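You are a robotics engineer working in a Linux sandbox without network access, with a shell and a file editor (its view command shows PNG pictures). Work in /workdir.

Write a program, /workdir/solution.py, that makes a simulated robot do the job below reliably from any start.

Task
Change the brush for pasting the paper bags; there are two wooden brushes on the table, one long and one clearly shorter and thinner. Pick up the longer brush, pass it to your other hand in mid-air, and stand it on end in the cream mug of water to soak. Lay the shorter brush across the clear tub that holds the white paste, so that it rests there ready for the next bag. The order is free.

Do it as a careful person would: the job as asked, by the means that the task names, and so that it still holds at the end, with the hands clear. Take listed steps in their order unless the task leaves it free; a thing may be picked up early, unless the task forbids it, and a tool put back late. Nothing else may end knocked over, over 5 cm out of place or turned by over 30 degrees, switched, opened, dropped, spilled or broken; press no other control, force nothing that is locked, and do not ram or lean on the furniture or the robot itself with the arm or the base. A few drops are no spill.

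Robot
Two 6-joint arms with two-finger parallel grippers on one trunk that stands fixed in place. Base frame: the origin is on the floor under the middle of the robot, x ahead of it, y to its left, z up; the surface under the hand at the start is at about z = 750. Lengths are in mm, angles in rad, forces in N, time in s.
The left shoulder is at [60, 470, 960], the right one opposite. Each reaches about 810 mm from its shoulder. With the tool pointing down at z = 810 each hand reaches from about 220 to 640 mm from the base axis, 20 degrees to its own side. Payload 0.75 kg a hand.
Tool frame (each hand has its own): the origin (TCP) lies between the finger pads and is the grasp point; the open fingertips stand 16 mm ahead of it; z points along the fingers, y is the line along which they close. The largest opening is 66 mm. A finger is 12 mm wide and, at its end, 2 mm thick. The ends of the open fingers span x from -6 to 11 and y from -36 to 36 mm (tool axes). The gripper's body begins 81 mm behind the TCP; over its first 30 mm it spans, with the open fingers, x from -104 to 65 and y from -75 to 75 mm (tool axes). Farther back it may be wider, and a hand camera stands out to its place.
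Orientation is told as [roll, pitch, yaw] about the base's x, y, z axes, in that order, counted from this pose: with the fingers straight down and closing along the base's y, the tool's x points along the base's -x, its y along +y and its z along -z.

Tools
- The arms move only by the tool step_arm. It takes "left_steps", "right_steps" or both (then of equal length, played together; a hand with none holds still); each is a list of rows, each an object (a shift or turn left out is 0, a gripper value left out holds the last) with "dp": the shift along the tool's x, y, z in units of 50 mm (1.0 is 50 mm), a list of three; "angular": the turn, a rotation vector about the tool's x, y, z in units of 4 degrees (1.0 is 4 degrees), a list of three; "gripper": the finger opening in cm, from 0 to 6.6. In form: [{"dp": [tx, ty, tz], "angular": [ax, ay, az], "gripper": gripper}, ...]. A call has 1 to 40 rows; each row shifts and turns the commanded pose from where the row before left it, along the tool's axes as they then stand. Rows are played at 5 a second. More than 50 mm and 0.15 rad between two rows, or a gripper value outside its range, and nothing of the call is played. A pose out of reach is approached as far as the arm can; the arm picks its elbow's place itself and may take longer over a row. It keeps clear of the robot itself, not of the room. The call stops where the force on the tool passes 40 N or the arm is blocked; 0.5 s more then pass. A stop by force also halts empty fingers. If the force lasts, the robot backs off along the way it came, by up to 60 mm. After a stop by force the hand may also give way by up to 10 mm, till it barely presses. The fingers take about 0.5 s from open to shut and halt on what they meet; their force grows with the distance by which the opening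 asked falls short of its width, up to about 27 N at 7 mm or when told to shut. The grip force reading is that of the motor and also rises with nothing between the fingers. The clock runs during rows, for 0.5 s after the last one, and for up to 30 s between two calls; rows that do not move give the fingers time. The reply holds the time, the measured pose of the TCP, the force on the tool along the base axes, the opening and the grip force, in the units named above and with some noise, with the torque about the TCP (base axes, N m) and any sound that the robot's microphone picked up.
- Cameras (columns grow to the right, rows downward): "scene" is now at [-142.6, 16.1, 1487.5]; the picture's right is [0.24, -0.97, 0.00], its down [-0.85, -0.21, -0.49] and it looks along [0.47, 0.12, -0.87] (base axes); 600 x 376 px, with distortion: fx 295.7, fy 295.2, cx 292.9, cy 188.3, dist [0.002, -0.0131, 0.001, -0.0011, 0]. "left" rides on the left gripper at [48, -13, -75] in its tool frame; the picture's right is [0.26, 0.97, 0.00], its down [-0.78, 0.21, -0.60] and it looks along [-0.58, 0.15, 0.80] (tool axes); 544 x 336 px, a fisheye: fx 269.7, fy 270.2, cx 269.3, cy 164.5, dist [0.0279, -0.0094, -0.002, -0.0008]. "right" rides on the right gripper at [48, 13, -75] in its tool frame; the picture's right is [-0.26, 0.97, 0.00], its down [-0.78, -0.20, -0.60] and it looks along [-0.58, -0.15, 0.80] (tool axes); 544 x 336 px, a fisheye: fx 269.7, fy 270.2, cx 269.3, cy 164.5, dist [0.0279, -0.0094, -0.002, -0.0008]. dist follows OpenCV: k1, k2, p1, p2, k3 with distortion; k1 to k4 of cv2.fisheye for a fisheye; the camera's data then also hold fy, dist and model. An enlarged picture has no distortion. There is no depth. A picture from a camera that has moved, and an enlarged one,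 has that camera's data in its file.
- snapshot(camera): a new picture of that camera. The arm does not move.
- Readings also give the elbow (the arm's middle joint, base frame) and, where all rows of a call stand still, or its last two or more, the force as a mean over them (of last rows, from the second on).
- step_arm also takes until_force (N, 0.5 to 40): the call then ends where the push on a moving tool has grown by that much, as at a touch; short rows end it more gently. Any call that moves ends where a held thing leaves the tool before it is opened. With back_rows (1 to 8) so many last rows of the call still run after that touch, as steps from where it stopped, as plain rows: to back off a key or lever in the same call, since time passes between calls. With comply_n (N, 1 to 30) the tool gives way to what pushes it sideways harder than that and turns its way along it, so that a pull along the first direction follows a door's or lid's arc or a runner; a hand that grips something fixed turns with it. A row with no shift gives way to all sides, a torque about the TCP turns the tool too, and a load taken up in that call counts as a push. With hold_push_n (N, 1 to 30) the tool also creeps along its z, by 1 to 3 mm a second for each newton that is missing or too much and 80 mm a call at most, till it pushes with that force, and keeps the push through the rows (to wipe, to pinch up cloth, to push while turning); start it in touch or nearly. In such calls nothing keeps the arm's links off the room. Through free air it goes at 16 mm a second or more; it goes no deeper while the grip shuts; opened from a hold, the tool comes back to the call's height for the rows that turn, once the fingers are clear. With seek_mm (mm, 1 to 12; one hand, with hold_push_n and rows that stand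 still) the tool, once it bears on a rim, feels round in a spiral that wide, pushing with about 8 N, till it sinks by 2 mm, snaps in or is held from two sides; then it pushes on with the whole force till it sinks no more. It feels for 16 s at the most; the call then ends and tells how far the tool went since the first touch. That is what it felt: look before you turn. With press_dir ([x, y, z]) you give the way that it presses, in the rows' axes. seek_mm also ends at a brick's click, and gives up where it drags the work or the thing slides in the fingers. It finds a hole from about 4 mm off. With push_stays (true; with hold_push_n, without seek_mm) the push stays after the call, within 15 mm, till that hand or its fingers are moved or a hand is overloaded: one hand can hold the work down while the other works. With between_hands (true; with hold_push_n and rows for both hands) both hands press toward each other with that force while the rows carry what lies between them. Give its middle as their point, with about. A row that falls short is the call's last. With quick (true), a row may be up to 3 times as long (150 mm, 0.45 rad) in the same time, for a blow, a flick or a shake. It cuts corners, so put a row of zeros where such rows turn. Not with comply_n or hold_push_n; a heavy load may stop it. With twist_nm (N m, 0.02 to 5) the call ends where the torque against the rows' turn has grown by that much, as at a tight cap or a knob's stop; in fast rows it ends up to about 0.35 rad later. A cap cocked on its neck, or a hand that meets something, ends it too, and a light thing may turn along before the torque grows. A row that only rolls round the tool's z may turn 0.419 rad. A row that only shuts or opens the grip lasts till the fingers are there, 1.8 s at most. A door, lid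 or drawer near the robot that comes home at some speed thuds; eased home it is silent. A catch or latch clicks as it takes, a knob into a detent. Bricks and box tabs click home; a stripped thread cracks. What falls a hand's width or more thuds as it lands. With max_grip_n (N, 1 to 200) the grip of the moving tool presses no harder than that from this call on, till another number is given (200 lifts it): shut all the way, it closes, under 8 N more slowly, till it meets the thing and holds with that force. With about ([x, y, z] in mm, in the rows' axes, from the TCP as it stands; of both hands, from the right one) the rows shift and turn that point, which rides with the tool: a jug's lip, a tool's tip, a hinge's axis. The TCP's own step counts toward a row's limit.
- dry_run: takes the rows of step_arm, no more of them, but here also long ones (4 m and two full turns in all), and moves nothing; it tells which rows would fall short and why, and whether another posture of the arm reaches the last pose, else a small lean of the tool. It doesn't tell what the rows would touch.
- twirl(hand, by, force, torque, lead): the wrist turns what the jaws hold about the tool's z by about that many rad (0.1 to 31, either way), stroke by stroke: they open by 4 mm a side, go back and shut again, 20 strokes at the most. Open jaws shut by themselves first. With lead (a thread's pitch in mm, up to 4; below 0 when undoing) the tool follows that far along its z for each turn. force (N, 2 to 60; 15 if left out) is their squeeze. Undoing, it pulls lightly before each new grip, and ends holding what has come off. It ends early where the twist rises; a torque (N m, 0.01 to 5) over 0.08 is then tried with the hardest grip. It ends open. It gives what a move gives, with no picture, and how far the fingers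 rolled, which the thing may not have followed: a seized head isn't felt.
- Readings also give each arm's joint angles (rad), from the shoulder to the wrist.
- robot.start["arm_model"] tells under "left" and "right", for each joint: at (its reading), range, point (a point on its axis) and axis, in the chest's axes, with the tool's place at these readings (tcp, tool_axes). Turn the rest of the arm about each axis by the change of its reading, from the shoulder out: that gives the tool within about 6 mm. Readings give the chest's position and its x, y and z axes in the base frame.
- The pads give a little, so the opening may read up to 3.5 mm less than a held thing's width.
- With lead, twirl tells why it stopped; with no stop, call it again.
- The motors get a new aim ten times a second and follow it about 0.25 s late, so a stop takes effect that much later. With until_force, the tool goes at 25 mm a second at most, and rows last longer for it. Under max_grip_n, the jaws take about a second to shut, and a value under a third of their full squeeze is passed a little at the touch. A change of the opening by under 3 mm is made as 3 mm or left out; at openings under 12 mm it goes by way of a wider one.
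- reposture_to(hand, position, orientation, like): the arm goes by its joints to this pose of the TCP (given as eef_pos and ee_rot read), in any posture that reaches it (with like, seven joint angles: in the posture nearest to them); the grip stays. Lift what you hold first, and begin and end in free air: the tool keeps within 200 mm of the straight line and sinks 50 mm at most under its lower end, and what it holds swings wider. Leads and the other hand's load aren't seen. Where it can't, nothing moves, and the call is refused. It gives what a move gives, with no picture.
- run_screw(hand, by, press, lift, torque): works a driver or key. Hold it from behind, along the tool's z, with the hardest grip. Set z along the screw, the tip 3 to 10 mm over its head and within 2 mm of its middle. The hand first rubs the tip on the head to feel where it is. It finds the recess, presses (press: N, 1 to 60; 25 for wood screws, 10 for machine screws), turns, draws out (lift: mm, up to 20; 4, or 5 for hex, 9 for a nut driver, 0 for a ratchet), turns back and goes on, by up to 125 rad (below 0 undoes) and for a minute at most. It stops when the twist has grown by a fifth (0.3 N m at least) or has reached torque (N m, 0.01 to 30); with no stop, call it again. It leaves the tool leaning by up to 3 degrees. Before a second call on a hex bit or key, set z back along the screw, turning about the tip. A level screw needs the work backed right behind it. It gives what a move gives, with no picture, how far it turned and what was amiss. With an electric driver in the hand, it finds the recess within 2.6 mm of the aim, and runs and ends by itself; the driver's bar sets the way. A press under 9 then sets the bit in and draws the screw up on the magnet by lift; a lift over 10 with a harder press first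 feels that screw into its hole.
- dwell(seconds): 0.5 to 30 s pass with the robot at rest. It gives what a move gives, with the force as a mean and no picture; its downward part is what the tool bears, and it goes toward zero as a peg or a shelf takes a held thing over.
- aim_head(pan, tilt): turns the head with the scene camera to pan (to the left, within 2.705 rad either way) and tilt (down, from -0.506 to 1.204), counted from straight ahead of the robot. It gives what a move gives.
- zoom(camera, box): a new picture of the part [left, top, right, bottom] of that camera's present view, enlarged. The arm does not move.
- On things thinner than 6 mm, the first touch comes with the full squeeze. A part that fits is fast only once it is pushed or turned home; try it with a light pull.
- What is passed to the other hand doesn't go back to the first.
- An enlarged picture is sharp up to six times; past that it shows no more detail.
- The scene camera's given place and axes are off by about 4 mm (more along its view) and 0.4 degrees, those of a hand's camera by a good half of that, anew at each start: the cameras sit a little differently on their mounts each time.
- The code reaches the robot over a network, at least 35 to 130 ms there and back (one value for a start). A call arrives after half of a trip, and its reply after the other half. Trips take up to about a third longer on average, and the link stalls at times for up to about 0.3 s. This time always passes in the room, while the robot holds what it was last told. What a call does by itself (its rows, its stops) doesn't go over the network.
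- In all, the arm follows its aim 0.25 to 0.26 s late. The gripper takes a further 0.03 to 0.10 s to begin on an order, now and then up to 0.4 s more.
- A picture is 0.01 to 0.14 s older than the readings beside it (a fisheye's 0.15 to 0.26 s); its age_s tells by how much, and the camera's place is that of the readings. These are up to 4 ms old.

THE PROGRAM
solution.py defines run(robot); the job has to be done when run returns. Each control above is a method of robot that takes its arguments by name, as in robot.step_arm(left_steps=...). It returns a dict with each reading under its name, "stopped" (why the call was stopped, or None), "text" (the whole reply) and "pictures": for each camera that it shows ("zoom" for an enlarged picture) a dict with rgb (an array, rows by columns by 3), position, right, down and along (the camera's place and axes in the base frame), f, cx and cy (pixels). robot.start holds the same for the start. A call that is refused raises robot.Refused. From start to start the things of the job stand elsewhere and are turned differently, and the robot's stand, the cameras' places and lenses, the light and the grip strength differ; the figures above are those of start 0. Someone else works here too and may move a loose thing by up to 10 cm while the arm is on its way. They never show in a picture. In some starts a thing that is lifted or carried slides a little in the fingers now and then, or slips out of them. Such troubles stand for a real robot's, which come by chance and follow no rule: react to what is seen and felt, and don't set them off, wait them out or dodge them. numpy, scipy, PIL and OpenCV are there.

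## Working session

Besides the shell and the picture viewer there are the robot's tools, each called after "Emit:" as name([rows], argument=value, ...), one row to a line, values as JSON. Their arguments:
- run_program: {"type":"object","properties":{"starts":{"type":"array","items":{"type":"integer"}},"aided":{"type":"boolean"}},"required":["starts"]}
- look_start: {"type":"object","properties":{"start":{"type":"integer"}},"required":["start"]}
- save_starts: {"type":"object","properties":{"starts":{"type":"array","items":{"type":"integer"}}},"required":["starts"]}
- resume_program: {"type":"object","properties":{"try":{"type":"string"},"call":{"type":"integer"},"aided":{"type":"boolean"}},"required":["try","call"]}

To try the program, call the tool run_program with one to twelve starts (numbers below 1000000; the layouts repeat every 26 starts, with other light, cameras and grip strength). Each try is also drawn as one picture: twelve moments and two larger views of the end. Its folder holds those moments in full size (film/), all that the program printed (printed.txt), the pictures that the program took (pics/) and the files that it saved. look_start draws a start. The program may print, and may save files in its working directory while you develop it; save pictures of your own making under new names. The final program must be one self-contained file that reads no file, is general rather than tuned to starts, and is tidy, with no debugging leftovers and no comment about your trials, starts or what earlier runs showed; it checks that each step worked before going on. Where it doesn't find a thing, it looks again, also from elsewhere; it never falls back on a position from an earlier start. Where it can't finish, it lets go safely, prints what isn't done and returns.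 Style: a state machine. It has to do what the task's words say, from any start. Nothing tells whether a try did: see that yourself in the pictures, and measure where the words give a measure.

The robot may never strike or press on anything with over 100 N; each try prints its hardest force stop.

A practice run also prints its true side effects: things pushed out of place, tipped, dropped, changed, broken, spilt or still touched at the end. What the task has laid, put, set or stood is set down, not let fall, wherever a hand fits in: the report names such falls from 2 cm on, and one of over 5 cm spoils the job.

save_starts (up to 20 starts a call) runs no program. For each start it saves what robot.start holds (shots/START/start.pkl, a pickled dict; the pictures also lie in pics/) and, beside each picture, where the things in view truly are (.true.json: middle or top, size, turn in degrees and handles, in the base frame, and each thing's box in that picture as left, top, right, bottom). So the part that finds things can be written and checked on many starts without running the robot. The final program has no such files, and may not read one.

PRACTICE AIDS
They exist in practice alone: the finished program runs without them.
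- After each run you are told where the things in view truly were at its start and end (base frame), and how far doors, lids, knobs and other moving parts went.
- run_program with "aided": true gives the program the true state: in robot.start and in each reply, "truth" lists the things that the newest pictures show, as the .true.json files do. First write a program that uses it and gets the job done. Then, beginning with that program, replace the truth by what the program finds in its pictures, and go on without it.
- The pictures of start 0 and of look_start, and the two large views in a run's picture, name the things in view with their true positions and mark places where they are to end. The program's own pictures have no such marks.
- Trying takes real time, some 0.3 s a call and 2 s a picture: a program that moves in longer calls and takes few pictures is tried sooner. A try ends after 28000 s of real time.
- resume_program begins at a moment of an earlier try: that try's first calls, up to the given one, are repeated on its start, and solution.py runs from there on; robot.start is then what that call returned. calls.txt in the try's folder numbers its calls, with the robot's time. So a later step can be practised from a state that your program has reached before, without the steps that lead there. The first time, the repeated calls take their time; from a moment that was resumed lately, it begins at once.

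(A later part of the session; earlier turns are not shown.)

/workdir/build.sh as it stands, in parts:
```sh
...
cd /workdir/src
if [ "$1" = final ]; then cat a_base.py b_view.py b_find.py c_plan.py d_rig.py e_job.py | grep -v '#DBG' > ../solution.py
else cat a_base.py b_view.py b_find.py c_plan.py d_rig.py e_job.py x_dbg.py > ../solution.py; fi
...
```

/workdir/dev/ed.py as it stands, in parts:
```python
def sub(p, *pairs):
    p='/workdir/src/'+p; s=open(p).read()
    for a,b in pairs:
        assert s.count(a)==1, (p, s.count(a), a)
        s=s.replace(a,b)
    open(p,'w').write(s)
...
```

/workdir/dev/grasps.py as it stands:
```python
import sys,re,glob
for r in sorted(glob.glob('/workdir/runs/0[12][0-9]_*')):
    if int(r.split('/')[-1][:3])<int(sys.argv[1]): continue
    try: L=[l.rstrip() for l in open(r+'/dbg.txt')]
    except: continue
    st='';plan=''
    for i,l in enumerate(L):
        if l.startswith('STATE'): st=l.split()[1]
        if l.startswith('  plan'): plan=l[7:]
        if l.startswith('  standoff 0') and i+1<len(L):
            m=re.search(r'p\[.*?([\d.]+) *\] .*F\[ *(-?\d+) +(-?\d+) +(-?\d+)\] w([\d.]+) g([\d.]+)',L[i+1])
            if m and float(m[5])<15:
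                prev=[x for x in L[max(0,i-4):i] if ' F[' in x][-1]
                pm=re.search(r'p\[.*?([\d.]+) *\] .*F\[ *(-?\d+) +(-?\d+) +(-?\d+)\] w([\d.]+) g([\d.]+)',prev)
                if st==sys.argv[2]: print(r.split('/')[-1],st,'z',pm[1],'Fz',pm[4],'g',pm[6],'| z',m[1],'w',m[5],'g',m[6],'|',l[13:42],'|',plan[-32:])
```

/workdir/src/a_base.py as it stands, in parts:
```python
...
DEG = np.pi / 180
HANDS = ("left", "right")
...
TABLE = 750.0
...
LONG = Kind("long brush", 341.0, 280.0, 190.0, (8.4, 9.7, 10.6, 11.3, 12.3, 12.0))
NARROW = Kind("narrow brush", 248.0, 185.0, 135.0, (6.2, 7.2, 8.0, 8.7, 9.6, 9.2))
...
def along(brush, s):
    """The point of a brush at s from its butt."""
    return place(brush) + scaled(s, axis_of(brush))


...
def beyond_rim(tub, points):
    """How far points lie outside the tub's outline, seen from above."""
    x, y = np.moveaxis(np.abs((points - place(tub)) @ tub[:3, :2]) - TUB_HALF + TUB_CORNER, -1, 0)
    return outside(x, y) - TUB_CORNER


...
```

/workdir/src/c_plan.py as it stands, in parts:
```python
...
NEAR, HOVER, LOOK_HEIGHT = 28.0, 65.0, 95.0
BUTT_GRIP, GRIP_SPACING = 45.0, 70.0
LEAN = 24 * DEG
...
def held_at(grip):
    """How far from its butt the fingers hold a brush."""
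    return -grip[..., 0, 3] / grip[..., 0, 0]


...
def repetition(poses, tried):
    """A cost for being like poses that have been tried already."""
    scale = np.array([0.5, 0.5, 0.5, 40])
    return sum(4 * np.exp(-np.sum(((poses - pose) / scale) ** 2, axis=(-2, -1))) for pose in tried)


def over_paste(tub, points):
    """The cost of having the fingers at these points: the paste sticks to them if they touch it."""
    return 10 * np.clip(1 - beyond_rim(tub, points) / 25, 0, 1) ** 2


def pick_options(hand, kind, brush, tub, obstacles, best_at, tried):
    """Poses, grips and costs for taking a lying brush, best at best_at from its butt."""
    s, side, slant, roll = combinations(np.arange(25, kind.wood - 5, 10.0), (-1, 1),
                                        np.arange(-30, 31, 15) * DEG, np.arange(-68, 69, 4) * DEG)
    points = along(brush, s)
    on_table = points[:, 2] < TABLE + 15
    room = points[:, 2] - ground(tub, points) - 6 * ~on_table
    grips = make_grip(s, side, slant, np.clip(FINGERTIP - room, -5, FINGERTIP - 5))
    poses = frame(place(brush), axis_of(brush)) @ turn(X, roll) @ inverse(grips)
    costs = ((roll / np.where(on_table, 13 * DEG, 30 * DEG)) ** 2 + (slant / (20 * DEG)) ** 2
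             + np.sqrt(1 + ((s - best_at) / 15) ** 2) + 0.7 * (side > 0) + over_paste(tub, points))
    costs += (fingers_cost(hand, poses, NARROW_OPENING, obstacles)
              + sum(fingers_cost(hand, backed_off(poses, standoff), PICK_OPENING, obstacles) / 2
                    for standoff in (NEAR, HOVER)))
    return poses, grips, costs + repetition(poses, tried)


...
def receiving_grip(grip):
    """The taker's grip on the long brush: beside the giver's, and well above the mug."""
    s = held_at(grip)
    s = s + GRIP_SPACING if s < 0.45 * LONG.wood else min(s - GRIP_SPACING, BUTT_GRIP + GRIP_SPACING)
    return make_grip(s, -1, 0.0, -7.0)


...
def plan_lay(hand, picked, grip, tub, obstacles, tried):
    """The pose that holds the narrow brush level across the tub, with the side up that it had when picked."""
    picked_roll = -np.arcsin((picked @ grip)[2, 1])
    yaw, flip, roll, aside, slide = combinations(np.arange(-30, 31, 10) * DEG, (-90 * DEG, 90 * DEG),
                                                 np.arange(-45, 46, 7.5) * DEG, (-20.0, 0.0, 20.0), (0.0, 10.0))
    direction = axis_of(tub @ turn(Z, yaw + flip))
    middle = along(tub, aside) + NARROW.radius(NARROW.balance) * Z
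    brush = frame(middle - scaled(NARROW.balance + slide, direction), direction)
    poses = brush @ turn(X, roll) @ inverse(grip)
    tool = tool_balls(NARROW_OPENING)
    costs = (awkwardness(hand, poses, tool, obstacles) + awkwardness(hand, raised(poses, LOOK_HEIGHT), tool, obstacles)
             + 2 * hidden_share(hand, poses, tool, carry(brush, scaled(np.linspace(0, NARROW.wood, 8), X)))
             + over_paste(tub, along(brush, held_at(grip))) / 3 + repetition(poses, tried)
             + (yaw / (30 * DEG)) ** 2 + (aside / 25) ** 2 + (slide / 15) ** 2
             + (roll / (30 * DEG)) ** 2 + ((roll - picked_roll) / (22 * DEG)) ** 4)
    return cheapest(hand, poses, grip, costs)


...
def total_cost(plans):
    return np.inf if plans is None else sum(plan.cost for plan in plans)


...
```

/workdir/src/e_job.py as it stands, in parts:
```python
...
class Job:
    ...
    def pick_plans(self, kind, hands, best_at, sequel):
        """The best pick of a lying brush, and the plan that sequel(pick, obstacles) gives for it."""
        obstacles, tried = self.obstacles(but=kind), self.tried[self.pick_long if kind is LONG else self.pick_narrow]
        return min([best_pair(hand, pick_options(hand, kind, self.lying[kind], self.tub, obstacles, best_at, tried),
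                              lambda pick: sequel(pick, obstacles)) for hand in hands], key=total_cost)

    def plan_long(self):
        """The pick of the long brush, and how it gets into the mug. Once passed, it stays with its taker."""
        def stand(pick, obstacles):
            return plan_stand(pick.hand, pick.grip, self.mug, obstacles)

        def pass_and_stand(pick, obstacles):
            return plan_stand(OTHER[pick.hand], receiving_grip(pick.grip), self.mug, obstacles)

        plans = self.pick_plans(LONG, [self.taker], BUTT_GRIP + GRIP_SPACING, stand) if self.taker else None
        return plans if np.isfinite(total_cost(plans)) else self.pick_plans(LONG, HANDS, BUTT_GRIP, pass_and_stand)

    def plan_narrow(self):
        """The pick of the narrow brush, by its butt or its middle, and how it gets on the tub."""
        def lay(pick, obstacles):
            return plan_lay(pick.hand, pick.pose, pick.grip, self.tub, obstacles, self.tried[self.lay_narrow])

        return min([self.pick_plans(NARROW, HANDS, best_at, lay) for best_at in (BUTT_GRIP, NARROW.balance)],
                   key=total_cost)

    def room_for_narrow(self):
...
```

```bash
cd /workdir && F='pic#\|mug share\|tub score\|standing score\|measure\|TEXT\|handle\|  mug \|  tub \|  long '; awk '/STATE lay_narrow/{f=1} f' runs/026_start66/dbg.txt | grep -v "$F" | cut -c1-170 | head -60; python3 dev/grasps.py 26 pick_narrow
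```

```text
STATE lay_narrow t140 cpu19
  plan cost 1.1 s 49 grip [48.5  0.  10.4] [-1.  0.  0.]
      t144 l n17 p[517.8 180.2 931.6] q[-30  36  61  -8  78 142] F[-20  11  -4] w6.7 g19.8 
      t148 l n2 p[518.1 180.5 930.7] q[-30  36  61  -8  77 142] F[ 6 -3  0] w0.0 g15.8 
  TROUBLE the narrow brush slipped out of the left hand
STATE recover t148 cpu19
STATE survey t148 cpu19
      t154 l n25 p[ 344.7  471.  1074.6] q[  1 -14 102  -1  93   1] F[14  0  6] w0.0 g15.7 
  narrow mid[447.4 163.  811. ] yaw-170.4 el0.0 TRUE [440.0, 158.0, 810.0] yaw-170.0 el2 foot802.0
STATE pick_narrow t154 cpu24
  plan left cost 1.7+0.9 s 45 z [ 0.  -0.1 -1. ]
      t164 l n2 p[ 342.9  471.3 1073.7] q[  1 -14 102  -1  92   1] F[4 0 4] w38.0 g0.0 
      t167 l n14 p[524.4 186.2 897.1] q[-31  40  60  -2  77 -40] F[-18  12   0] w38.0 g0.1 
      t169 l n5 p[528.  178.1 875.4] q[-31  43  60  -3  74 -40] F[ 3 -3  6] w38.0 g0.1 
      t170 l n4 p[523.7 180.1 867. ] q[-31  43  62  -3  73 -40] F[ 6 -2  4] w38.0 g0.0 
  standoff 65.0 error [13.8  0.6 -8.3] moved [-14.7  -1.3   4.5]
      t172 l n6 p[511.  176.1 838. ] q[-32  43  67  -3  68 -40] F[ 8 -4  3] w38.0 g0.1 
  standoff 28.0 error [ 0.7 -0.2 -3. ] moved [-14.7  -1.7   7. ]
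      t174 l n5 p[511.9 172.9 817.3] q[-32  45  68  -3  65 -41] F[ 3 -2  5] w38.0 g0.1 
  standoff 0 error [1.  1.5 4.5] moved [-14.6  -1.9   6.7]
      t176 l n2 p[511.3 173.1 815.5] q[-32  45  68  -3  64 -41] F[ 4 -4  5] w4.3 g20.1 
      t179 l n12 p[504.7 176.3 886.1] q[-32  40  62  -3  78 -41] F[ 0  0 -9] w4.2 g19.5 
STATE lay_narrow t179 cpu26
  plan cost 0.7 s 35 grip [-34.5   0.   -2.2] [1. 0. 0.]
      t180 l n5 p[527.2 184.  911.6] q[-29  40  57  -8  80 -37] F[-2  0 -5] w4.2 g20.4 
  held mid[454.3 171.8 917.3] yaw-170.5 el2.8 TRUE [456.0, 170.0, 912.0] yaw-171.0 el2 foot904.0
  lay change [-15.1  -2.2   0.9] [ 0.  -4.9  0.9]
      t185 l n9 p[516.  181.6 839. ] q[-31  40  73  -5  61 -37] F[18 -9 -3] w4.2 g20.3 
      t186 l n4 p[512.4 180.7 836.2] q[-31  40  74  -5  60 -37] F[16 -9 -4] w4.2 g20.1 
      t189 l n9 p[515.3 179.3 830.1] q[-31  40  75  -5  57 -37] F[-1  0  5] w4.2 g19.8 
      t190 l n5 p[510.9 181.4 810.2] q[-31  42  75  -5  57 -37] F[-8  5  4] w4.1 g19.4 
  lay error [-1.  -0.2 -0.8]
  held mid[446.3 172.9 810.6] yaw-173.1 el-1.8 TRUE [438.0, 169.0, 811.0] yaw-173.0 el2 foot802.0
      t195 l n6 p[510.  181.4 809.7] q[-31  42  75  -6  57 -36] F[ 4 -3  0] w27.1 g0.0 
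      t198 l n10 p[507.6 184.1 861.5] q[-31  38  71  -5  67 -37] F[ 6 -3 -7] w27.1 g0.1 
STATE survey t198 cpu27
      t201 l n14 p[ 339.4  470.5 1086.7] q[  1 -16 102  -2  93   1] F[13 -1  6] w27.1 g0.1 
  narrow mid[445.4 173.9 811. ] yaw-172.6 el0.0 TRUE [438.0, 169.0, 811.0] yaw-173.0 el1 foot803.0
026_start57 pick_narrow z 763.9 Fz 11 g 0.0 | z 763.9 w 6.5 g 32.9 | error [ 0.3 -1.7  1.4] moved  | ost 1.0+1.8 s 45 z [ 0.  0. -1.]
026_start57 pick_narrow z 763.7 Fz 10 g 0.0 | z 763.5 w 6.8 g 32.6 | error [-2.   1.3 -4. ] moved  | ost 1.7+2.0 s 45 z [ 0.  0. -1.]
026_start57 pick_narrow z 764.7 Fz 12 g 0.1 | z 764.6 w 6.2 g 33.6 | error [-0.5 -1.9  0.5] moved  | ost 1.0+1.8 s 45 z [ 0.  0. -1.]
026_start58 pick_narrow z 766.3 Fz 16 g 0.1 | z 765.2 w 6.9 g 22.6 | error [ 1.  -3.5  1.8] moved  |  2.0+1.6 s 45 z [-0.2 -0.1 -1. ]
026_start58 pick_narrow z 765.4 Fz 15 g 0.1 | z 765. w 6.6 g 23.2 | error [ 0.4 -2.7 -1.1] moved  | ost 1.0+1.1 s 45 z [ 0.  0. -1.]
026_start59 pick_narrow z 766.1 Fz 12 g 0.0 | z 766.1 w 6.2 g 28.9 | error [-0.9  0.5 -7.9] moved  | ost 1.0+2.2 s 45 z [ 0.  0. -1.]
026_start62 pick_narrow z 766.2 Fz 12 g 0.8 | z 766.4 w 6.3 g 33.2 | error [-1.6 -0.2  2.6] moved  | ost 1.0+1.8 s 45 z [ 0.  0. -1.]
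026_start63 pick_narrow z 767.2 Fz 10 g 0.0 | z 766.6 w 7.0 g 21.5 | error [-1.8  0.6 -6.6] moved  |  1.9+0.8 s 45 z [-0.1 -0.  -1. ]
026_start63 pick_narrow z 768.1 Fz 11 g 0.0 | z 766.2 w 6.1 g 21.0 | error [-0.7 -1.9 -0.7] moved  |  4.5+1.5 s 25 z [ 0.4  0.  -0.9]
026_start64 pick_narrow z 766.7 Fz 16 g 0.0 | z 764.7 w 6.4 g 26.4 | error [ 0.1 -2.1  1.9] moved  |  1.9+1.8 s 45 z [-0.2  0.  -1. ]
026_start65 pick_narrow z 769.5 Fz 11 g 0.0 | z 768. w 6.1 g 32.5 | error [ 0.1  0.9 -0.5] moved  |  2.0+1.5 s 45 z [-0.  -0.3 -1. ]
026_start66 pick_narrow z 767. Fz 16 g 0.1 | z 766.8 w 6.7 g 19.8 | error [0.4 0.5 0.3] moved [1. |  1.3+1.1 s 45 z [-0.1  0.  -1. ]
026_start66 pick_narrow z 817.3 Fz 5 g 0.1 | z 815.5 w 4.3 g 20.1 | error [1.  1.5 4.5] moved [-1 |  1.7+0.9 s 45 z [ 0.  -0.1 -1. ]
```

```bash
cd /workdir && python3 - <<'E'
import sys; sys.path.insert(0,'dev')
from ed import *
sub('c_plan.py',('''             + over_paste(tub, along(brush, held_at(grip))) / 3 + repetition(poses, tried)
             + (yaw / (30 * DEG)) ** 2 + (aside / 25) ** 2 + (slide / 15) ** 2
''','''             + (yaw / (30 * DEG)) ** 2 + (aside / 25) ** 2 + (slide / 15) ** 2 + repetition(poses, tried)
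'''),
('''def over_paste(tub, points):
    """The cost of having the fingers at these points: the paste sticks to them if they touch it."""
    return 10 * np.clip(1 - beyond_rim(tub, points) / 25, 0, 1) ** 2


''',''),
('''             + np.sqrt(1 + ((s - best_at) / 15) ** 2) + 0.7 * (side > 0) + over_paste(tub, points))
''','''             + np.sqrt(1 + ((s - best_at) / 15) ** 2) + 0.7 * (side > 0))
    costs += 10 * np.clip(1 - beyond_rim(tub, points) / 25, 0, 1) ** 2  # the paste would stick to the fingers
'''),
('BUTT_GRIP, GRIP_SPACING = 45.0, 70.0','BUTT_GRIP, STANDING_GRIP, GRIP_SPACING = 45.0, 115.0, 70.0'),
('min(s - GRIP_SPACING, BUTT_GRIP + GRIP_SPACING)','min(s - GRIP_SPACING, STANDING_GRIP)'))
sub('e_job.py',('''        plans = self.pick_plans(LONG, [self.taker], BUTT_GRIP + GRIP_SPACING, stand) if self.taker else None
        return plans if np.isfinite(total_cost(plans)) else self.pick_plans(LONG, HANDS, BUTT_GRIP, pass_and_stand)
''','''        plans = self.pick_plans(LONG, [self.taker], STANDING_GRIP + 25, stand) if self.taker else None
        if np.isfinite(total_cost(plans)):
            return plans
        on_table = along(self.lying[LONG], BUTT_GRIP)[2] < TABLE + 15  # only the fingertips get round it there
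        return self.pick_plans(LONG, HANDS, LONG.balance if on_table else BUTT_GRIP, pass_and_stand)
'''),
('''"""The pick of the narrow brush, by its butt or its middle, and how it gets on the tub."""''','''"""The pick of the narrow brush, and how it gets on the tub."""'''),
('''        return min([self.pick_plans(NARROW, HANDS, best_at, lay) for best_at in (BUTT_GRIP, NARROW.balance)],
                   key=total_cost)
''','''        return self.pick_plans(NARROW, HANDS, NARROW.balance, lay)
'''))
E
./build.sh; python3 dev/plantest.py 0 0 | cut -c1-14,62-
```

```text
1589 ../solution.py
0 - [0. 0.] pil 1.6 s135 e66 lay l 1.4 e71 rolls -0 -0 3.3s
1 - [0. 0.] pi l 1.8 s135 e69 lay l 1.4 e73 rolls 4 -0 4.3s
2 - [0. 0.] pi l 1.5 s135 e83 lay l 0.9 e85 rolls -8 -0 3.2s
3 - [0. 0.] pi l 2.4 s135 e114 lay l 1.6 e138 rolls 4 -0 3.2s
4 - [0. 0.] pil 2.7 s145 e61 lay l 0.6 e74 rolls 8 -0 4.2s
5 - [0. 0.] pi l 1.7 s135 e60 lay l 1.4 e74 rolls 4 -0 3.1s
6 - [0. 0.] pil 1.4 s135 e99 lay l 0.9 e85 rolls -8 -0 3.2s
7 - [0. 0.] pi l 1.6 s135 e74 lay l 2.7 e63 rolls -0 -15 2.9s
8 - [0. 0.] pi l 3.6 s105 e59 lay l 1.7 e77 rolls -8 -0 3.9s
9 - [0. 0.] piw r 1.0 s135 e118 lay r 0.9 e92 rolls -0 -0 3.6s
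10 - [0. 0.] pw l 1.1 s135 e59 lay l 1.2 e68 rolls 4 -7 2.7s
11 - [0. 0.] pw l 2.2 s135 e100 lay l 1.0 e85 rolls 12 -0 3.3s
12 - [0. 0.] pw l 1.9 s135 e64 lay l 1.1 e70 rolls -12 -7 3.3s
13 - [0. 0.] p l 1.7 s135 e94 lay l 1.8 e70 rolls -0 -15 2.6s
14 - [0. 0.] pw l 1.4 s135 e93 lay l 0.9 e85 rolls -8 -0 3.3s
15 - [0. 0.] pw r 1.0 s135 e96 lay r 6.3 e61 rolls -0 22 2.6s
16 - [0. 0.] pw l 1.6 s135 e66 lay l 1.8 e65 rolls -0 -7 3.3s
17 - [0. 0.] p l 1.0 s135 e73 lay l 1.6 e64 rolls -0 -7 2.4s
18 - [0. 0.] pw l 2.1 s135 e57 lay l 2.1 e73 rolls 8 -0 2.7s
19 - [0. 0.] p l 2.0 s135 e69 lay l 1.1 e96 rolls -12 -0 3.8s
20 - [0. 0.] pw l 2.1 s135 e92 lay l 1.3 e85 rolls 8 -0 3.3s
21 - [0. 0.] p l 2.2 s135 e103 lay l 1.3 e85 rolls 8 -0 3.5s
22 - [0. 0.] pw l 1.5 s125 e59 lay l 1.4 e72 rolls 4 -7 3.2s
23 - [0. 0.] pw l 1.9 s125 e59 lay l 1.4 e73 rolls -4 -0 3.2s
24 - [0. 0.] p l 3.9 s135 e60 lay l 6.5 e62 rolls -20 -38 1.9s
25 - [0. 0.] pw l 1.2 s135 e85 lay l 0.9 e85 rolls -4 -0 3.3s
26
```

Emit:
run_program(starts=[57,64,76,52,97,102,81,87,78,86], aided=true)

```text
start 57: the program ran to its end; ended at 158 s after 92 calls; force stops 0; side effects: none; picture: runs/027_start57/film.png
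truly, at the start (base frame, mm): paste brush middle [464.0, 113.0, 811.0], turned 64.0 degrees; mug middle [461.0, -114.0, 797.0], turned -159.0 degrees; narrow brush middle [288.0, -77.0, 755.0], turned -112.0 degrees; paste tub middle [479.0, 113.0, 778.0], turned -81.0 degrees; starch paste middle [474.0, 127.0, 769.0]; half-made paper bag middle [418.0, 408.0, 754.0]; card mat middle [425.0, 412.0, 750.0], its own corners [[288.0, 641.0, 750.0], [276.0, 188.0, 750.0], [559.0, 201.0, 750.0], [575.0, 618.0, 750.0]], 100% lying open; paper sheet under the former middle [416.0, 442.0, 751.0], its own corners [[263.0, 668.0, 750.0], [274.0, 199.0, 751.0], [569.0, 239.0, 751.0], [558.0, 660.0, 750.0]], 100% lying open; cardboard former middle [503.0, 409.0, 753.0], turned -90.0 degrees; bone folder middle [492.0, -239.0, 753.0], turned -18.0 degrees
truly, at the end (base frame, mm): paste brush middle [525.0, -153.0, 902.0], turned 136.0 degrees; mug middle [461.0, -114.0, 797.0], turned -159.0 degrees; narrow brush middle [464.0, 108.0, 810.0], turned -1.0 degrees; paste tub middle [479.0, 114.0, 778.0], turned -81.0 degrees; paper sheet under the former middle [416.0, 442.0, 751.0], its own corners [[263.0, 668.0, 750.0], [274.0, 199.0, 751.0], [569.0, 239.0, 751.0], [558.0, 660.0, 750.0]], 100% lying open; half-made paper bag middle [418.0, 408.0, 754.0]; card mat middle [425.0, 412.0, 750.0], its own corners [[288.0, 641.0, 750.0], [276.0, 188.0, 750.0], [559.0, 201.0, 750.0], [575.0, 618.0, 750.0]], 100% lying open; cardboard former middle [503.0, 409.0, 753.0], turned -90.0 degrees; bone folder middle [492.0, -239.0, 753.0], turned -18.0 degrees
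Done.

start 64: the program ran to its end; ended at 147 s after 87 calls; force stops 0; side effects: none; picture: runs/027_start64/film.png
truly, at the start (base frame, mm): paste brush middle [414.0, 63.0, 811.0], turned 64.0 degrees; mug middle [448.0, -184.0, 797.0], turned 87.0 degrees; narrow brush middle [221.0, -20.0, 755.0], turned -92.0 degrees; paste tub middle [429.0, 64.0, 778.0], turned -81.0 degrees; starch paste middle [424.0, 77.0, 769.0]; half-made paper bag middle [368.0, 358.0, 754.0]; card mat middle [375.0, 362.0, 750.0], its own corners [[238.0, 591.0, 750.0], [226.0, 138.0, 750.0], [509.0, 151.0, 750.0], [525.0, 568.0, 750.0]], 100% lying open; cardboard former middle [453.0, 359.0, 753.0], turned -90.0 degrees; paper sheet under the former middle [366.0, 392.0, 751.0], its own corners [[213.0, 618.0, 750.0], [224.0, 149.0, 751.0], [519.0, 189.0, 751.0], [508.0, 610.0, 750.0]], 100% lying open; bone folder middle [442.0, -289.0, 753.0], turned -18.0 degrees
truly, at the end (base frame, mm): paste brush middle [499.0, -241.0, 898.0], turned 147.0 degrees; mug middle [448.0, -184.0, 797.0], turned 87.0 degrees; narrow brush middle [411.0, 60.0, 810.0], turned 9.0 degrees; paste tub middle [429.0, 64.0, 778.0], turned -81.0 degrees; paper sheet under the former middle [366.0, 392.0, 751.0], its own corners [[213.0, 618.0, 750.0], [224.0, 149.0, 751.0], [519.0, 189.0, 751.0], [508.0, 610.0, 750.0]], 100% lying open; half-made paper bag middle [368.0, 358.0, 754.0]; card mat middle [375.0, 362.0, 750.0], its own corners [[238.0, 591.0, 750.0], [226.0, 138.0, 750.0], [509.0, 151.0, 750.0], [525.0, 568.0, 750.0]], 100% lying open; cardboard former middle [453.0, 359.0, 753.0], turned -90.0 degrees; bone folder middle [442.0, -289.0, 753.0], turned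 -18.0 degrees; paper bag middle [475.0, 711.0, 752.0]; paper bag middle [500.0, 750.0, 782.0]; paper bag middle [478.0, 758.0, 775.0]; paper bag middle [479.0, 753.0, 771.0]; paper bag middle [492.0, 755.0, 778.0]; paper bag middle [478.0, 750.0, 768.0]; paper bag middle [473.0, 749.0, 764.0]
Done.

start 76: the program ran to its end; ended at 159 s after 86 calls; force stops 0; side effects: none; picture: runs/027_start76/film.png
truly, at the start (base frame, mm): paste brush middle [614.0, 163.0, 811.0], turned 64.0 degrees; mug middle [639.0, -74.0, 797.0], turned 169.0 degrees; narrow brush middle [463.0, -25.0, 755.0], turned 58.0 degrees; paste tub middle [629.0, 164.0, 778.0], turned -81.0 degrees; starch paste middle [624.0, 177.0, 769.0]; half-made paper bag middle [568.0, 458.0, 754.0]; card mat middle [575.0, 462.0, 750.0], its own corners [[438.0, 691.0, 750.0], [426.0, 238.0, 750.0], [709.0, 251.0, 750.0], [725.0, 668.0, 750.0]], 100% lying open; paper sheet under the former middle [566.0, 492.0, 751.0], its own corners [[413.0, 718.0, 750.0], [424.0, 249.0, 751.0], [719.0, 289.0, 751.0], [708.0, 710.0, 750.0]], 100% lying open
truly, at the end (base frame, mm): paste brush middle [664.0, -141.0, 898.0], turned 98.0 degrees; mug middle [639.0, -74.0, 797.0], turned 169.0 degrees; narrow brush middle [647.0, 186.0, 810.0], turned 177.0 degrees; paste tub middle [629.0, 164.0, 778.0], turned -81.0 degrees; paper sheet under the former middle [566.0, 492.0, 751.0], its own corners [[413.0, 718.0, 750.0], [424.0, 249.0, 751.0], [719.0, 289.0, 751.0], [708.0, 710.0, 750.0]], 100% lying open; half-made paper bag middle [568.0, 458.0, 754.0]; card mat middle [575.0, 462.0, 750.0], its own corners [[438.0, 691.0, 750.0], [426.0, 238.0, 750.0], [709.0, 251.0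, 750.0], [725.0, 668.0, 750.0]], 100% lying open
Done.

start 52: the program ran to its end; ended at 187 s after 105 calls; force stops 0; side effects: none; picture: runs/027_start52/film.png
truly, at the start (base frame, mm): paste brush middle [414.0, 63.0, 811.0], turned 64.0 degrees; mug middle [391.0, -166.0, 797.0], turned -89.0 degrees; narrow brush middle [264.0, -56.0, 755.0], turned -118.0 degrees; paste tub middle [429.0, 64.0, 778.0], turned -81.0 degrees; starch paste middle [424.0, 77.0, 769.0]; bone folder middle [442.0, -289.0, 753.0], turned -18.0 degrees; half-made paper bag middle [368.0, 358.0, 754.0]; card mat middle [375.0, 362.0, 750.0], its own corners [[238.0, 591.0, 750.0], [226.0, 138.0, 750.0], [509.0, 151.0, 750.0], [525.0, 568.0, 750.0]], 100% lying open; cardboard former middle [453.0, 359.0, 753.0], turned -90.0 degrees; paper sheet under the former middle [366.0, 392.0, 751.0], its own corners [[213.0, 618.0, 750.0], [224.0, 149.0, 751.0], [519.0, 189.0, 751.0], [508.0, 610.0, 750.0]], 100% lying open
truly, at the end (base frame, mm): paste brush middle [432.0, -99.0, 898.0], turned -129.0 degrees; mug middle [391.0, -166.0, 797.0], turned -89.0 degrees; narrow brush middle [413.0, 58.0, 810.0], turned 9.0 degrees; paste tub middle [428.0, 64.0, 778.0], turned -81.0 degrees; paper sheet under the former middle [366.0, 392.0, 751.0], its own corners [[213.0, 618.0, 750.0], [224.0, 149.0, 751.0], [519.0, 189.0, 751.0], [508.0, 610.0, 750.0]], 100% lying open; half-made paper bag middle [368.0, 358.0, 754.0]; card mat middle [375.0, 362.0, 750.0], its own corners [[238.0, 591.0, 750.0], [226.0, 138.0, 750.0], [509.0, 151.0, 750.0], [525.0, 568.0, 750.0]], 100% lying open; cardboard former middle [453.0, 359.0, 753.0], turned -90.0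 degrees; bone folder middle [442.0, -289.0, 753.0], turned -18.0 degrees; paper bag middle [475.0, 711.0, 752.0]; paper bag middle [500.0, 750.0, 782.0]; paper bag middle [478.0, 758.0, 775.0]; paper bag middle [479.0, 753.0, 771.0]; paper bag middle [492.0, 755.0, 778.0]; paper bag middle [478.0, 750.0, 768.0]; paper bag middle [473.0, 749.0, 764.0]
Done.

start 97: the program ran to its end; ended at 168 s after 107 calls; force stops 0; side effects: none; picture: runs/027_start97/film.png
truly, at the start (base frame, mm): paste brush middle [364.0, 163.0, 811.0], turned 64.0 degrees; mug middle [379.0, -80.0, 797.0], turned -177.0 degrees; narrow brush middle [216.0, -20.0, 755.0], turned -78.0 degrees; paste tub middle [379.0, 163.0, 778.0], turned -81.0 degrees; bone folder middle [392.0, -189.0, 753.0], turned -18.0 degrees; starch paste middle [374.0, 177.0, 769.0]; cardboard former middle [403.0, 459.0, 753.0], turned -90.0 degrees; half-made paper bag middle [318.0, 458.0, 754.0]; card mat middle [325.0, 462.0, 750.0], its own corners [[188.0, 691.0, 750.0], [176.0, 238.0, 750.0], [459.0, 251.0, 750.0], [475.0, 668.0, 750.0]], 100% lying open; paper sheet under the former middle [316.0, 492.0, 751.0], its own corners [[163.0, 718.0, 750.0], [174.0, 249.0, 751.0], [469.0, 289.0, 751.0], [458.0, 710.0, 750.0]], 100% lying open; spare blank middle [631.0, -34.0, 751.0], its own corners [[501.0, 178.0, 751.0], [496.0, -242.0, 751.0], [761.0, -245.0, 751.0], [766.0, 175.0, 751.0]], 100% lying open; spare blank middle [633.0, -38.0, 752.0], its own corners [[505.0, 175.0, 752.0], [496.0, -245.0, 752.0], [761.0, -250.0, 752.0], [770.0, 170.0, 752.0]], 100% lying open; spare blank middle [633.0, -35.0, 750.0], its own corners [[506.0, 178.0, 750.0], [496.0, -242.0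, 750.0], [761.0, -249.0, 751.0], [771.0, 171.0, 750.0]], 100% lying open; spare blank middle [634.0, -28.0, 751.0], its own corners [[499.0, 181.0, 751.0], [504.0, -239.0, 751.0], [769.0, -237.0, 751.0], [764.0, 183.0, 751.0]], 100% lying open; spare blank middle [637.0, -40.0, 750.0], its own corners [[500.0, 166.0, 750.0], [510.0, -253.0, 750.0], [775.0, -246.0, 750.0], [764.0, 173.0, 750.0]], 100% lying open; spare blank middle [639.0, -28.0, 751.0], its own corners [[503.0, 180.0, 751.0], [510.0, -240.0, 751.0], [775.0, -236.0, 751.0], [768.0, 184.0, 751.0]], 100% lying open
truly, at the end (base frame, mm): paste brush middle [454.0, -111.0, 902.0], turned 150.0 degrees; mug middle [379.0, -80.0, 797.0], turned -177.0 degrees; narrow brush middle [372.0, 167.0, 810.0], turned 9.0 degrees; paste tub middle [379.0, 164.0, 778.0], turned -81.0 degrees; half-made paper bag middle [318.0, 458.0, 754.0]; card mat middle [325.0, 462.0, 750.0], its own corners [[188.0, 691.0, 750.0], [176.0, 238.0, 750.0], [459.0, 251.0, 750.0], [475.0, 668.0, 750.0]], 100% lying open; paper sheet under the former middle [316.0, 492.0, 751.0], its own corners [[163.0, 718.0, 750.0], [174.0, 249.0, 751.0], [469.0, 289.0, 751.0], [458.0, 710.0, 750.0]], 100% lying open; cardboard former middle [403.0, 459.0, 753.0], turned -90.0 degrees; starch paste middle [380.0, 169.0, 770.0]; bone folder middle [392.0, -189.0, 753.0], turned -18.0 degrees
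Done.

start 102: the program ran to its end; ended at 229 s after 122 calls; force stops 0; side effects: narrow brush was dragged, not carried; picture: runs/027_start102/film.png
truly, at the start (base frame, mm): paste brush middle [614.0, 163.0, 811.0], turned 64.0 degrees; mug middle [639.0, -74.0, 797.0], turned 169.0 degrees; narrow brush middle [463.0, -25.0, 755.0], turned 58.0 degrees; paste tub middle [629.0, 164.0, 778.0], turned -81.0 degrees; bone folder middle [642.0, -189.0, 753.0], turned -18.0 degrees
truly, at the end (base frame, mm): paste brush middle [671.0, -141.0, 903.0], turned 105.0 degrees; mug middle [639.0, -74.0, 797.0], turned 169.0 degrees; narrow brush middle [500.0, -102.0, 755.0], turned 43.0 degrees; paste tub middle [629.0, 164.0, 778.0], turned -81.0 degrees; bone folder middle [642.0, -189.0, 753.0], turned -18.0 degrees; starch paste middle [625.0, 176.0, 769.0]; spare blank middle [881.0, -34.0, 751.0], its own corners [[751.0, 178.0, 751.0], [746.0, -242.0, 751.0], [1011.0, -245.0, 751.0], [1016.0, 175.0, 751.0]], 100% lying open; spare blank middle [883.0, -37.0, 752.0], its own corners [[755.0, 175.0, 752.0], [746.0, -245.0, 752.0], [1011.0, -250.0, 752.0], [1020.0, 170.0, 752.0]], 100% lying open; spare blank middle [884.0, -28.0, 751.0], its own corners [[749.0, 181.0, 751.0], [754.0, -239.0, 751.0], [1019.0, -236.0, 751.0], [1014.0, 184.0, 751.0]], 100% lying open; spare blank middle [887.0, -40.0, 750.0], its own corners [[750.0, 167.0, 750.0], [761.0, -253.0, 750.0], [1025.0, -246.0, 750.0], [1014.0, 174.0, 750.0]], 100% lying open; spare blank middle [889.0, -28.0, 751.0], its own corners [[753.0, 180.0, 751.0], [760.0, -240.0, 751.0], [1025.0, -235.0, 751.0], [1018.0, 185.0, 751.0]], 100% lying open
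pick_narrow: the left hand's camera does not find the narrow brush
pick_narrow: the left hand missed the narrow brush
pick_narrow: no hand can take the narrow brush as it lies
pick_narrow: no hand can take the narrow brush as it lies
Not done: the narrow brush is not seen lying across the tub

start 81: the program ran to its end; ended at 162 s after 86 calls; force stops 1, the hardest at 54 N; side effects: none; picture: runs/027_start81/film.png
truly, at the start (base frame, mm): paste brush middle [264.0, 338.0, 811.0], turned 109.0 degrees; mug middle [412.0, 158.0, 797.0], turned -135.0 degrees; narrow brush middle [239.0, 183.0, 755.0], turned 138.0 degrees; paste tub middle [282.0, 349.0, 778.0], turned -35.0 degrees; starch paste middle [273.0, 355.0, 769.0]; cardboard former middle [67.0, 574.0, 753.0], turned -45.0 degrees; card mat middle [9.0, 521.0, 750.0], its own corners [[-249.0, 586.0, 750.0], [63.0, 258.0, 750.0], [253.0, 467.0, 750.0], [-30.0, 773.0, 750.0]], 100% lying open; paper sheet under the former middle [-18.0, 536.0, 751.0], its own corners [[-286.0, 587.0, 750.0], [53.0, 264.0, 751.0], [233.0, 501.0, 751.0], [-72.0, 791.0, 750.0]], 100% lying open; small paper sheet middle [395.0, 639.0, 751.0], its own corners [[292.0, 634.0, 751.0], [379.0, 537.0, 751.0], [498.0, 644.0, 751.0], [411.0, 741.0, 751.0]], 100% lying open; small paper sheet middle [395.0, 642.0, 751.0], its own corners [[293.0, 630.0, 751.0], [386.0, 539.0, 751.0], [498.0, 653.0, 751.0], [405.0, 744.0, 751.0]], 100% lying open; small paper sheet middle [395.0, 644.0, 751.0], its own corners [[293.0, 632.0, 751.0], [386.0, 542.0, 751.0], [497.0, 657.0, 751.0], [404.0, 747.0, 751.0]], 100% lying open; small paper sheet middle [402.0, 641.0, 750.0], its own corners [[299.0, 634.0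, 750.0], [388.0, 539.0, 750.0], [505.0, 648.0, 750.0], [416.0, 744.0, 750.0]], 100% lying open; small paper sheet middle [398.0, 647.0, 750.0], its own corners [[296.0, 631.0, 750.0], [393.0, 544.0, 750.0], [500.0, 663.0, 750.0], [403.0, 750.0, 750.0]], 100% lying open; spare blank middle [574.0, 393.0, 751.0], its own corners [[331.0, 446.0, 751.0], [631.0, 152.0, 751.0], [817.0, 341.0, 751.0], [517.0, 635.0, 751.0]], 100% lying open; spare blank middle [578.0, 397.0, 751.0], its own corners [[334.0, 447.0, 751.0], [637.0, 156.0, 751.0], [821.0, 346.0, 751.0], [519.0, 638.0, 751.0]], 100% lying open; spare blank middle [576.0, 387.0, 751.0], its own corners [[335.0, 445.0, 751.0], [628.0, 145.0, 751.0], [818.0, 330.0, 751.0], [524.0, 630.0, 751.0]], 100% lying open
truly, at the end (base frame, mm): paste brush middle [455.0, 115.0, 899.0], turned 120.0 degrees; mug middle [415.0, 159.0, 797.0], turned -132.0 degrees; narrow brush middle [277.0, 347.0, 810.0], turned -127.0 degrees; paste tub middle [282.0, 349.0, 778.0], turned -35.0 degrees; starch paste middle [273.0, 355.0, 769.0]; small paper sheet middle [395.0, 639.0, 751.0], its own corners [[292.0, 634.0, 751.0], [379.0, 537.0, 751.0], [498.0, 644.0, 751.0], [411.0, 741.0, 751.0]], 100% lying open; small paper sheet middle [395.0, 642.0, 751.0], its own corners [[293.0, 630.0, 751.0], [386.0, 539.0, 751.0], [498.0, 653.0, 751.0], [405.0, 744.0, 751.0]], 100% lying open; small paper sheet middle [402.0, 641.0, 750.0], its own corners [[299.0, 634.0, 750.0], [388.0, 539.0, 750.0], [505.0, 648.0, 750.0], [416.0, 744.0, 750.0]], 100% lying open; small paper sheet middle [395.0, 644.0, 751.0], its own corners [[293.0, 632.0, 751.0], [386.0, 542.0, 751.0], [497.0, 657.0, 751.0], [404.0, 747.0, 751.0]], 100% lying open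; small paper sheet middle [398.0, 647.0, 750.0], its own corners [[296.0, 631.0, 750.0], [393.0, 544.0, 750.0], [500.0, 663.0, 750.0], [403.0, 750.0, 750.0]], 100% lying open; spare blank middle [574.0, 393.0, 751.0], its own corners [[331.0, 446.0, 751.0], [631.0, 152.0, 751.0], [817.0, 341.0, 751.0], [517.0, 635.0, 751.0]], 100% lying open; spare blank middle [578.0, 397.0, 751.0], its own corners [[334.0, 447.0, 751.0], [637.0, 156.0, 751.0], [821.0, 346.0, 751.0], [519.0, 638.0, 751.0]], 100% lying open; spare blank middle [576.0, 387.0, 751.0], its own corners [[335.0, 445.0, 751.0], [628.0, 145.0, 751.0], [818.0, 330.0, 751.0], [524.0, 630.0, 751.0]], 100% lying open; spare blank middle [579.0, 388.0, 750.0], its own corners [[338.0, 448.0, 750.0], [628.0, 144.0, 750.0], [820.0, 327.0, 751.0], [530.0, 631.0, 750.0]], 100% lying open; spare blank middle [580.0, 386.0, 752.0], its own corners [[339.0, 446.0, 752.0], [630.0, 142.0, 752.0], [821.0, 326.0, 752.0], [530.0, 629.0, 752.0]], 100% lying open; spare blank middle [585.0, 387.0, 750.0], its own corners [[341.0, 436.0, 750.0], [646.0, 147.0, 750.0], [829.0, 339.0, 750.0], [524.0, 628.0, 750.0]], 100% lying open
Done.

start 87: the program ran to its end; ended at 143 s after 86 calls; force stops 0; side effects: none; picture: runs/027_start87/film.png
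truly, at the start (base frame, mm): paste brush middle [408.0, -178.0, 811.0], turned 19.0 degrees; mug middle [258.0, -360.0, 797.0], turned -135.0 degrees; narrow brush middle [257.0, -181.0, 755.0], turned 50.0 degrees; paste tub middle [419.0, -188.0, 778.0], turned -126.0 degrees; spare blank middle [458.0, -506.0, 751.0], its own corners [[516.0, -264.0, 751.0], [215.0, -557.0, 751.0], [400.0, -747.0, 751.0], [701.0, -454.0, 751.0]], 100% lying open; spare blank middle [456.0, -509.0, 752.0], its own corners [[516.0, -268.0, 752.0], [213.0, -559.0, 752.0], [397.0, -750.0, 752.0], [700.0, -460.0, 752.0]], 100% lying open; spare blank middle [464.0, -503.0, 751.0], its own corners [[516.0, -261.0, 751.0], [222.0, -561.0, 751.0], [412.0, -746.0, 751.0], [706.0, -446.0, 751.0]], 100% lying open; spare blank middle [458.0, -508.0, 750.0], its own corners [[519.0, -267.0, 750.0], [215.0, -557.0, 750.0], [398.0, -749.0, 751.0], [702.0, -459.0, 750.0]], 100% lying open; spare blank middle [468.0, -507.0, 751.0], its own corners [[518.0, -264.0, 751.0], [226.0, -566.0, 751.0], [417.0, -750.0, 751.0], [709.0, -448.0, 751.0]], 100% lying open; spare blank middle [458.0, -514.0, 750.0], its own corners [[506.0, -271.0, 750.0], [217.0, -575.0, 750.0], [409.0, -758.0, 750.0], [699.0, -453.0, 750.0]], 100% lying open; starch paste middle [425.0, -175.0, 769.0]; bone folder middle [179.0, -446.0, 753.0], turned -63.0 degrees
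truly, at the end (base frame, mm): paste brush middle [294.0, -407.0, 898.0], turned 112.0 degrees; mug middle [258.0, -360.0, 797.0], turned -135.0 degrees; narrow brush middle [408.0, -183.0, 810.0], turned -36.0 degrees; paste tub middle [419.0, -187.0, 778.0], turned -126.0 degrees; spare blank middle [456.0, -509.0, 752.0], its own corners [[516.0, -268.0, 752.0], [213.0, -559.0, 752.0], [397.0, -750.0, 752.0], [700.0, -460.0, 752.0]], 100% lying open; spare blank middle [458.0, -506.0, 751.0], its own corners [[516.0, -264.0, 751.0], [215.0, -557.0, 751.0], [400.0, -747.0, 751.0], [701.0, -454.0, 751.0]], 100% lying open; spare blank middle [458.0, -508.0, 750.0], its own corners [[519.0, -267.0, 750.0], [215.0, -557.0, 750.0], [398.0, -749.0, 751.0], [702.0, -459.0, 750.0]], 100% lying open; spare blank middle [458.0, -514.0, 750.0], its own corners [[506.0, -271.0, 750.0], [217.0, -575.0, 750.0], [409.0, -758.0, 750.0], [699.0, -453.0, 750.0]], 100% lying open; spare blank middle [464.0, -503.0, 751.0], its own corners [[516.0, -261.0, 751.0], [222.0, -561.0, 751.0], [412.0, -746.0, 751.0], [706.0, -446.0, 751.0]], 100% lying open; spare blank middle [468.0, -507.0, 751.0], its own corners [[518.0, -264.0, 751.0], [226.0, -566.0, 751.0], [417.0, -750.0, 751.0], [709.0, -448.0, 751.0]], 100% lying open; bone folder middle [179.0, -446.0, 753.0], turned -63.0 degrees; starch paste middle [423.0, -187.0, 771.0]
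Done.

start 78: the program ran to its end; ended at 170 s after 90 calls; force stops 0; side effects: none; picture: runs/027_start78/film.png
truly, at the start (base frame, mm): paste brush middle [414.0, 63.0, 811.0], turned 64.0 degrees; mug middle [391.0, -166.0, 797.0], turned -89.0 degrees; narrow brush middle [264.0, -56.0, 755.0], turned -118.0 degrees; paste tub middle [429.0, 64.0, 778.0], turned -81.0 degrees; starch paste middle [424.0, 77.0, 769.0]; bone folder middle [442.0, -289.0, 753.0], turned -18.0 degrees; half-made paper bag middle [368.0, 358.0, 754.0]; card mat middle [375.0, 362.0, 750.0], its own corners [[238.0, 591.0, 750.0], [226.0, 138.0, 750.0], [509.0, 151.0, 750.0], [525.0, 568.0, 750.0]], 100% lying open; cardboard former middle [453.0, 359.0, 753.0], turned -90.0 degrees; paper sheet under the former middle [366.0, 392.0, 751.0], its own corners [[213.0, 618.0, 750.0], [224.0, 149.0, 751.0], [519.0, 189.0, 751.0], [508.0, 610.0, 750.0]], 100% lying open; spare blank middle [681.0, -134.0, 751.0], its own corners [[551.0, 78.0, 751.0], [546.0, -342.0, 751.0], [811.0, -345.0, 751.0], [816.0, 75.0, 751.0]], 100% lying open; spare blank middle [683.0, -137.0, 752.0], its own corners [[555.0, 75.0, 752.0], [546.0, -345.0, 752.0], [811.0, -350.0, 752.0], [820.0, 70.0, 752.0]], 100% lying open
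truly, at the end (base frame, mm): paste brush middle [425.0, -91.0, 903.0], turned -127.0 degrees; mug middle [391.0, -166.0, 797.0], turned -89.0 degrees; narrow brush middle [410.0, 64.0, 810.0], turned 9.0 degrees; paste tub middle [428.0, 64.0, 778.0], turned -81.0 degrees; paper sheet under the former middle [366.0, 392.0, 751.0], its own corners [[213.0, 618.0, 750.0], [224.0, 149.0, 751.0], [519.0, 189.0, 751.0], [508.0, 610.0, 750.0]], 100% lying open; half-made paper bag middle [368.0, 358.0, 754.0]; card mat middle [375.0, 362.0, 750.0], its own corners [[238.0, 591.0, 750.0], [226.0, 138.0, 750.0], [509.0, 151.0, 750.0], [525.0, 568.0, 750.0]], 100% lying open; cardboard former middle [453.0, 359.0, 753.0], turned -90.0 degrees; bone folder middle [442.0, -289.0, 753.0], turned -18.0 degrees; paper bag middle [475.0, 711.0, 752.0]; paper bag middle [500.0, 750.0, 782.0]; paper bag middle [478.0, 758.0, 775.0]; paper bag middle [479.0, 753.0, 771.0]; paper bag middle [492.0, 755.0, 778.0]; paper bag middle [478.0, 750.0, 768.0]; paper bag middle [473.0, 749.0, 764.0]
Done.

start 86: the program ran to its end; ended at 154 s after 95 calls; force stops 0; side effects: none; picture: runs/027_start86/film.png
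truly, at the start (base frame, mm): paste brush middle [414.0, 63.0, 811.0], turned 64.0 degrees; mug middle [388.0, -186.0, 797.0], turned 2.0 degrees; narrow brush middle [239.0, -112.0, 755.0], turned -95.0 degrees; paste tub middle [429.0, 64.0, 778.0], turned -81.0 degrees; bone folder middle [442.0, -289.0, 753.0], turned -18.0 degrees; starch paste middle [424.0, 77.0, 769.0]; spare blank middle [681.0, -134.0, 751.0], its own corners [[551.0, 78.0, 751.0], [546.0, -342.0, 751.0], [811.0, -345.0, 751.0], [816.0, 75.0, 751.0]], 100% lying open; spare blank middle [683.0, -137.0, 752.0], its own corners [[555.0, 75.0, 752.0], [546.0, -345.0, 752.0], [811.0, -350.0, 752.0], [820.0, 70.0, 752.0]], 100% lying open; spare blank middle [683.0, -135.0, 750.0], its own corners [[556.0, 78.0, 750.0], [546.0, -342.0, 750.0], [811.0, -348.0, 751.0], [821.0, 71.0, 750.0]], 100% lying open; spare blank middle [684.0, -128.0, 751.0], its own corners [[549.0, 81.0, 751.0], [554.0, -339.0, 751.0], [819.0, -336.0, 751.0], [814.0, 84.0, 751.0]], 100% lying open; spare blank middle [687.0, -140.0, 750.0], its own corners [[550.0, 67.0, 750.0], [561.0, -353.0, 750.0], [825.0, -346.0, 750.0], [814.0, 74.0, 750.0]], 100% lying open; spare blank middle [689.0, -128.0, 751.0], its own corners [[553.0, 80.0, 751.0], [560.0, -340.0, 751.0], [825.0, -335.0, 751.0], [818.0, 85.0, 751.0]], 100% lying open; half-made paper bag middle [368.0, 358.0, 754.0]; card mat middle [375.0, 362.0, 750.0], its own corners [[238.0, 591.0, 750.0], [226.0, 138.0, 750.0], [509.0, 151.0, 750.0], [525.0, 568.0, 750.0]], 100% lying open
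truly, at the end (base frame, mm): paste brush middle [430.0, -162.0, 898.0], turned -162.0 degrees; mug middle [388.0, -186.0, 797.0], turned 2.0 degrees; narrow brush middle [419.0, 68.0, 810.0], turned 10.0 degrees; paste tub middle [429.0, 64.0, 778.0], turned -81.0 degrees; paper sheet under the former middle [366.0, 392.0, 751.0], its own corners [[213.0, 618.0, 750.0], [224.0, 149.0, 751.0], [519.0, 189.0, 751.0], [508.0, 610.0, 750.0]], 100% lying open; half-made paper bag middle [368.0, 358.0, 754.0]; card mat middle [375.0, 362.0, 750.0], its own corners [[238.0, 591.0, 750.0], [226.0, 138.0, 750.0], [509.0, 151.0, 750.0], [525.0, 568.0, 750.0]], 100% lying open; cardboard former middle [453.0, 359.0, 753.0], turned -90.0 degrees; bone folder middle [442.0, -289.0, 753.0], turned -18.0 degrees; paper bag middle [475.0, 711.0, 752.0]; paper bag middle [500.0, 750.0, 782.0]; paper bag middle [478.0, 758.0, 775.0]; paper bag middle [479.0, 753.0, 771.0]; paper bag middle [478.0, 750.0, 768.0]; paper bag middle [492.0, 755.0, 778.0]; paper bag middle [473.0, 749.0, 764.0]
pick_narrow: the left arm did not get where it was sent
Done.
```

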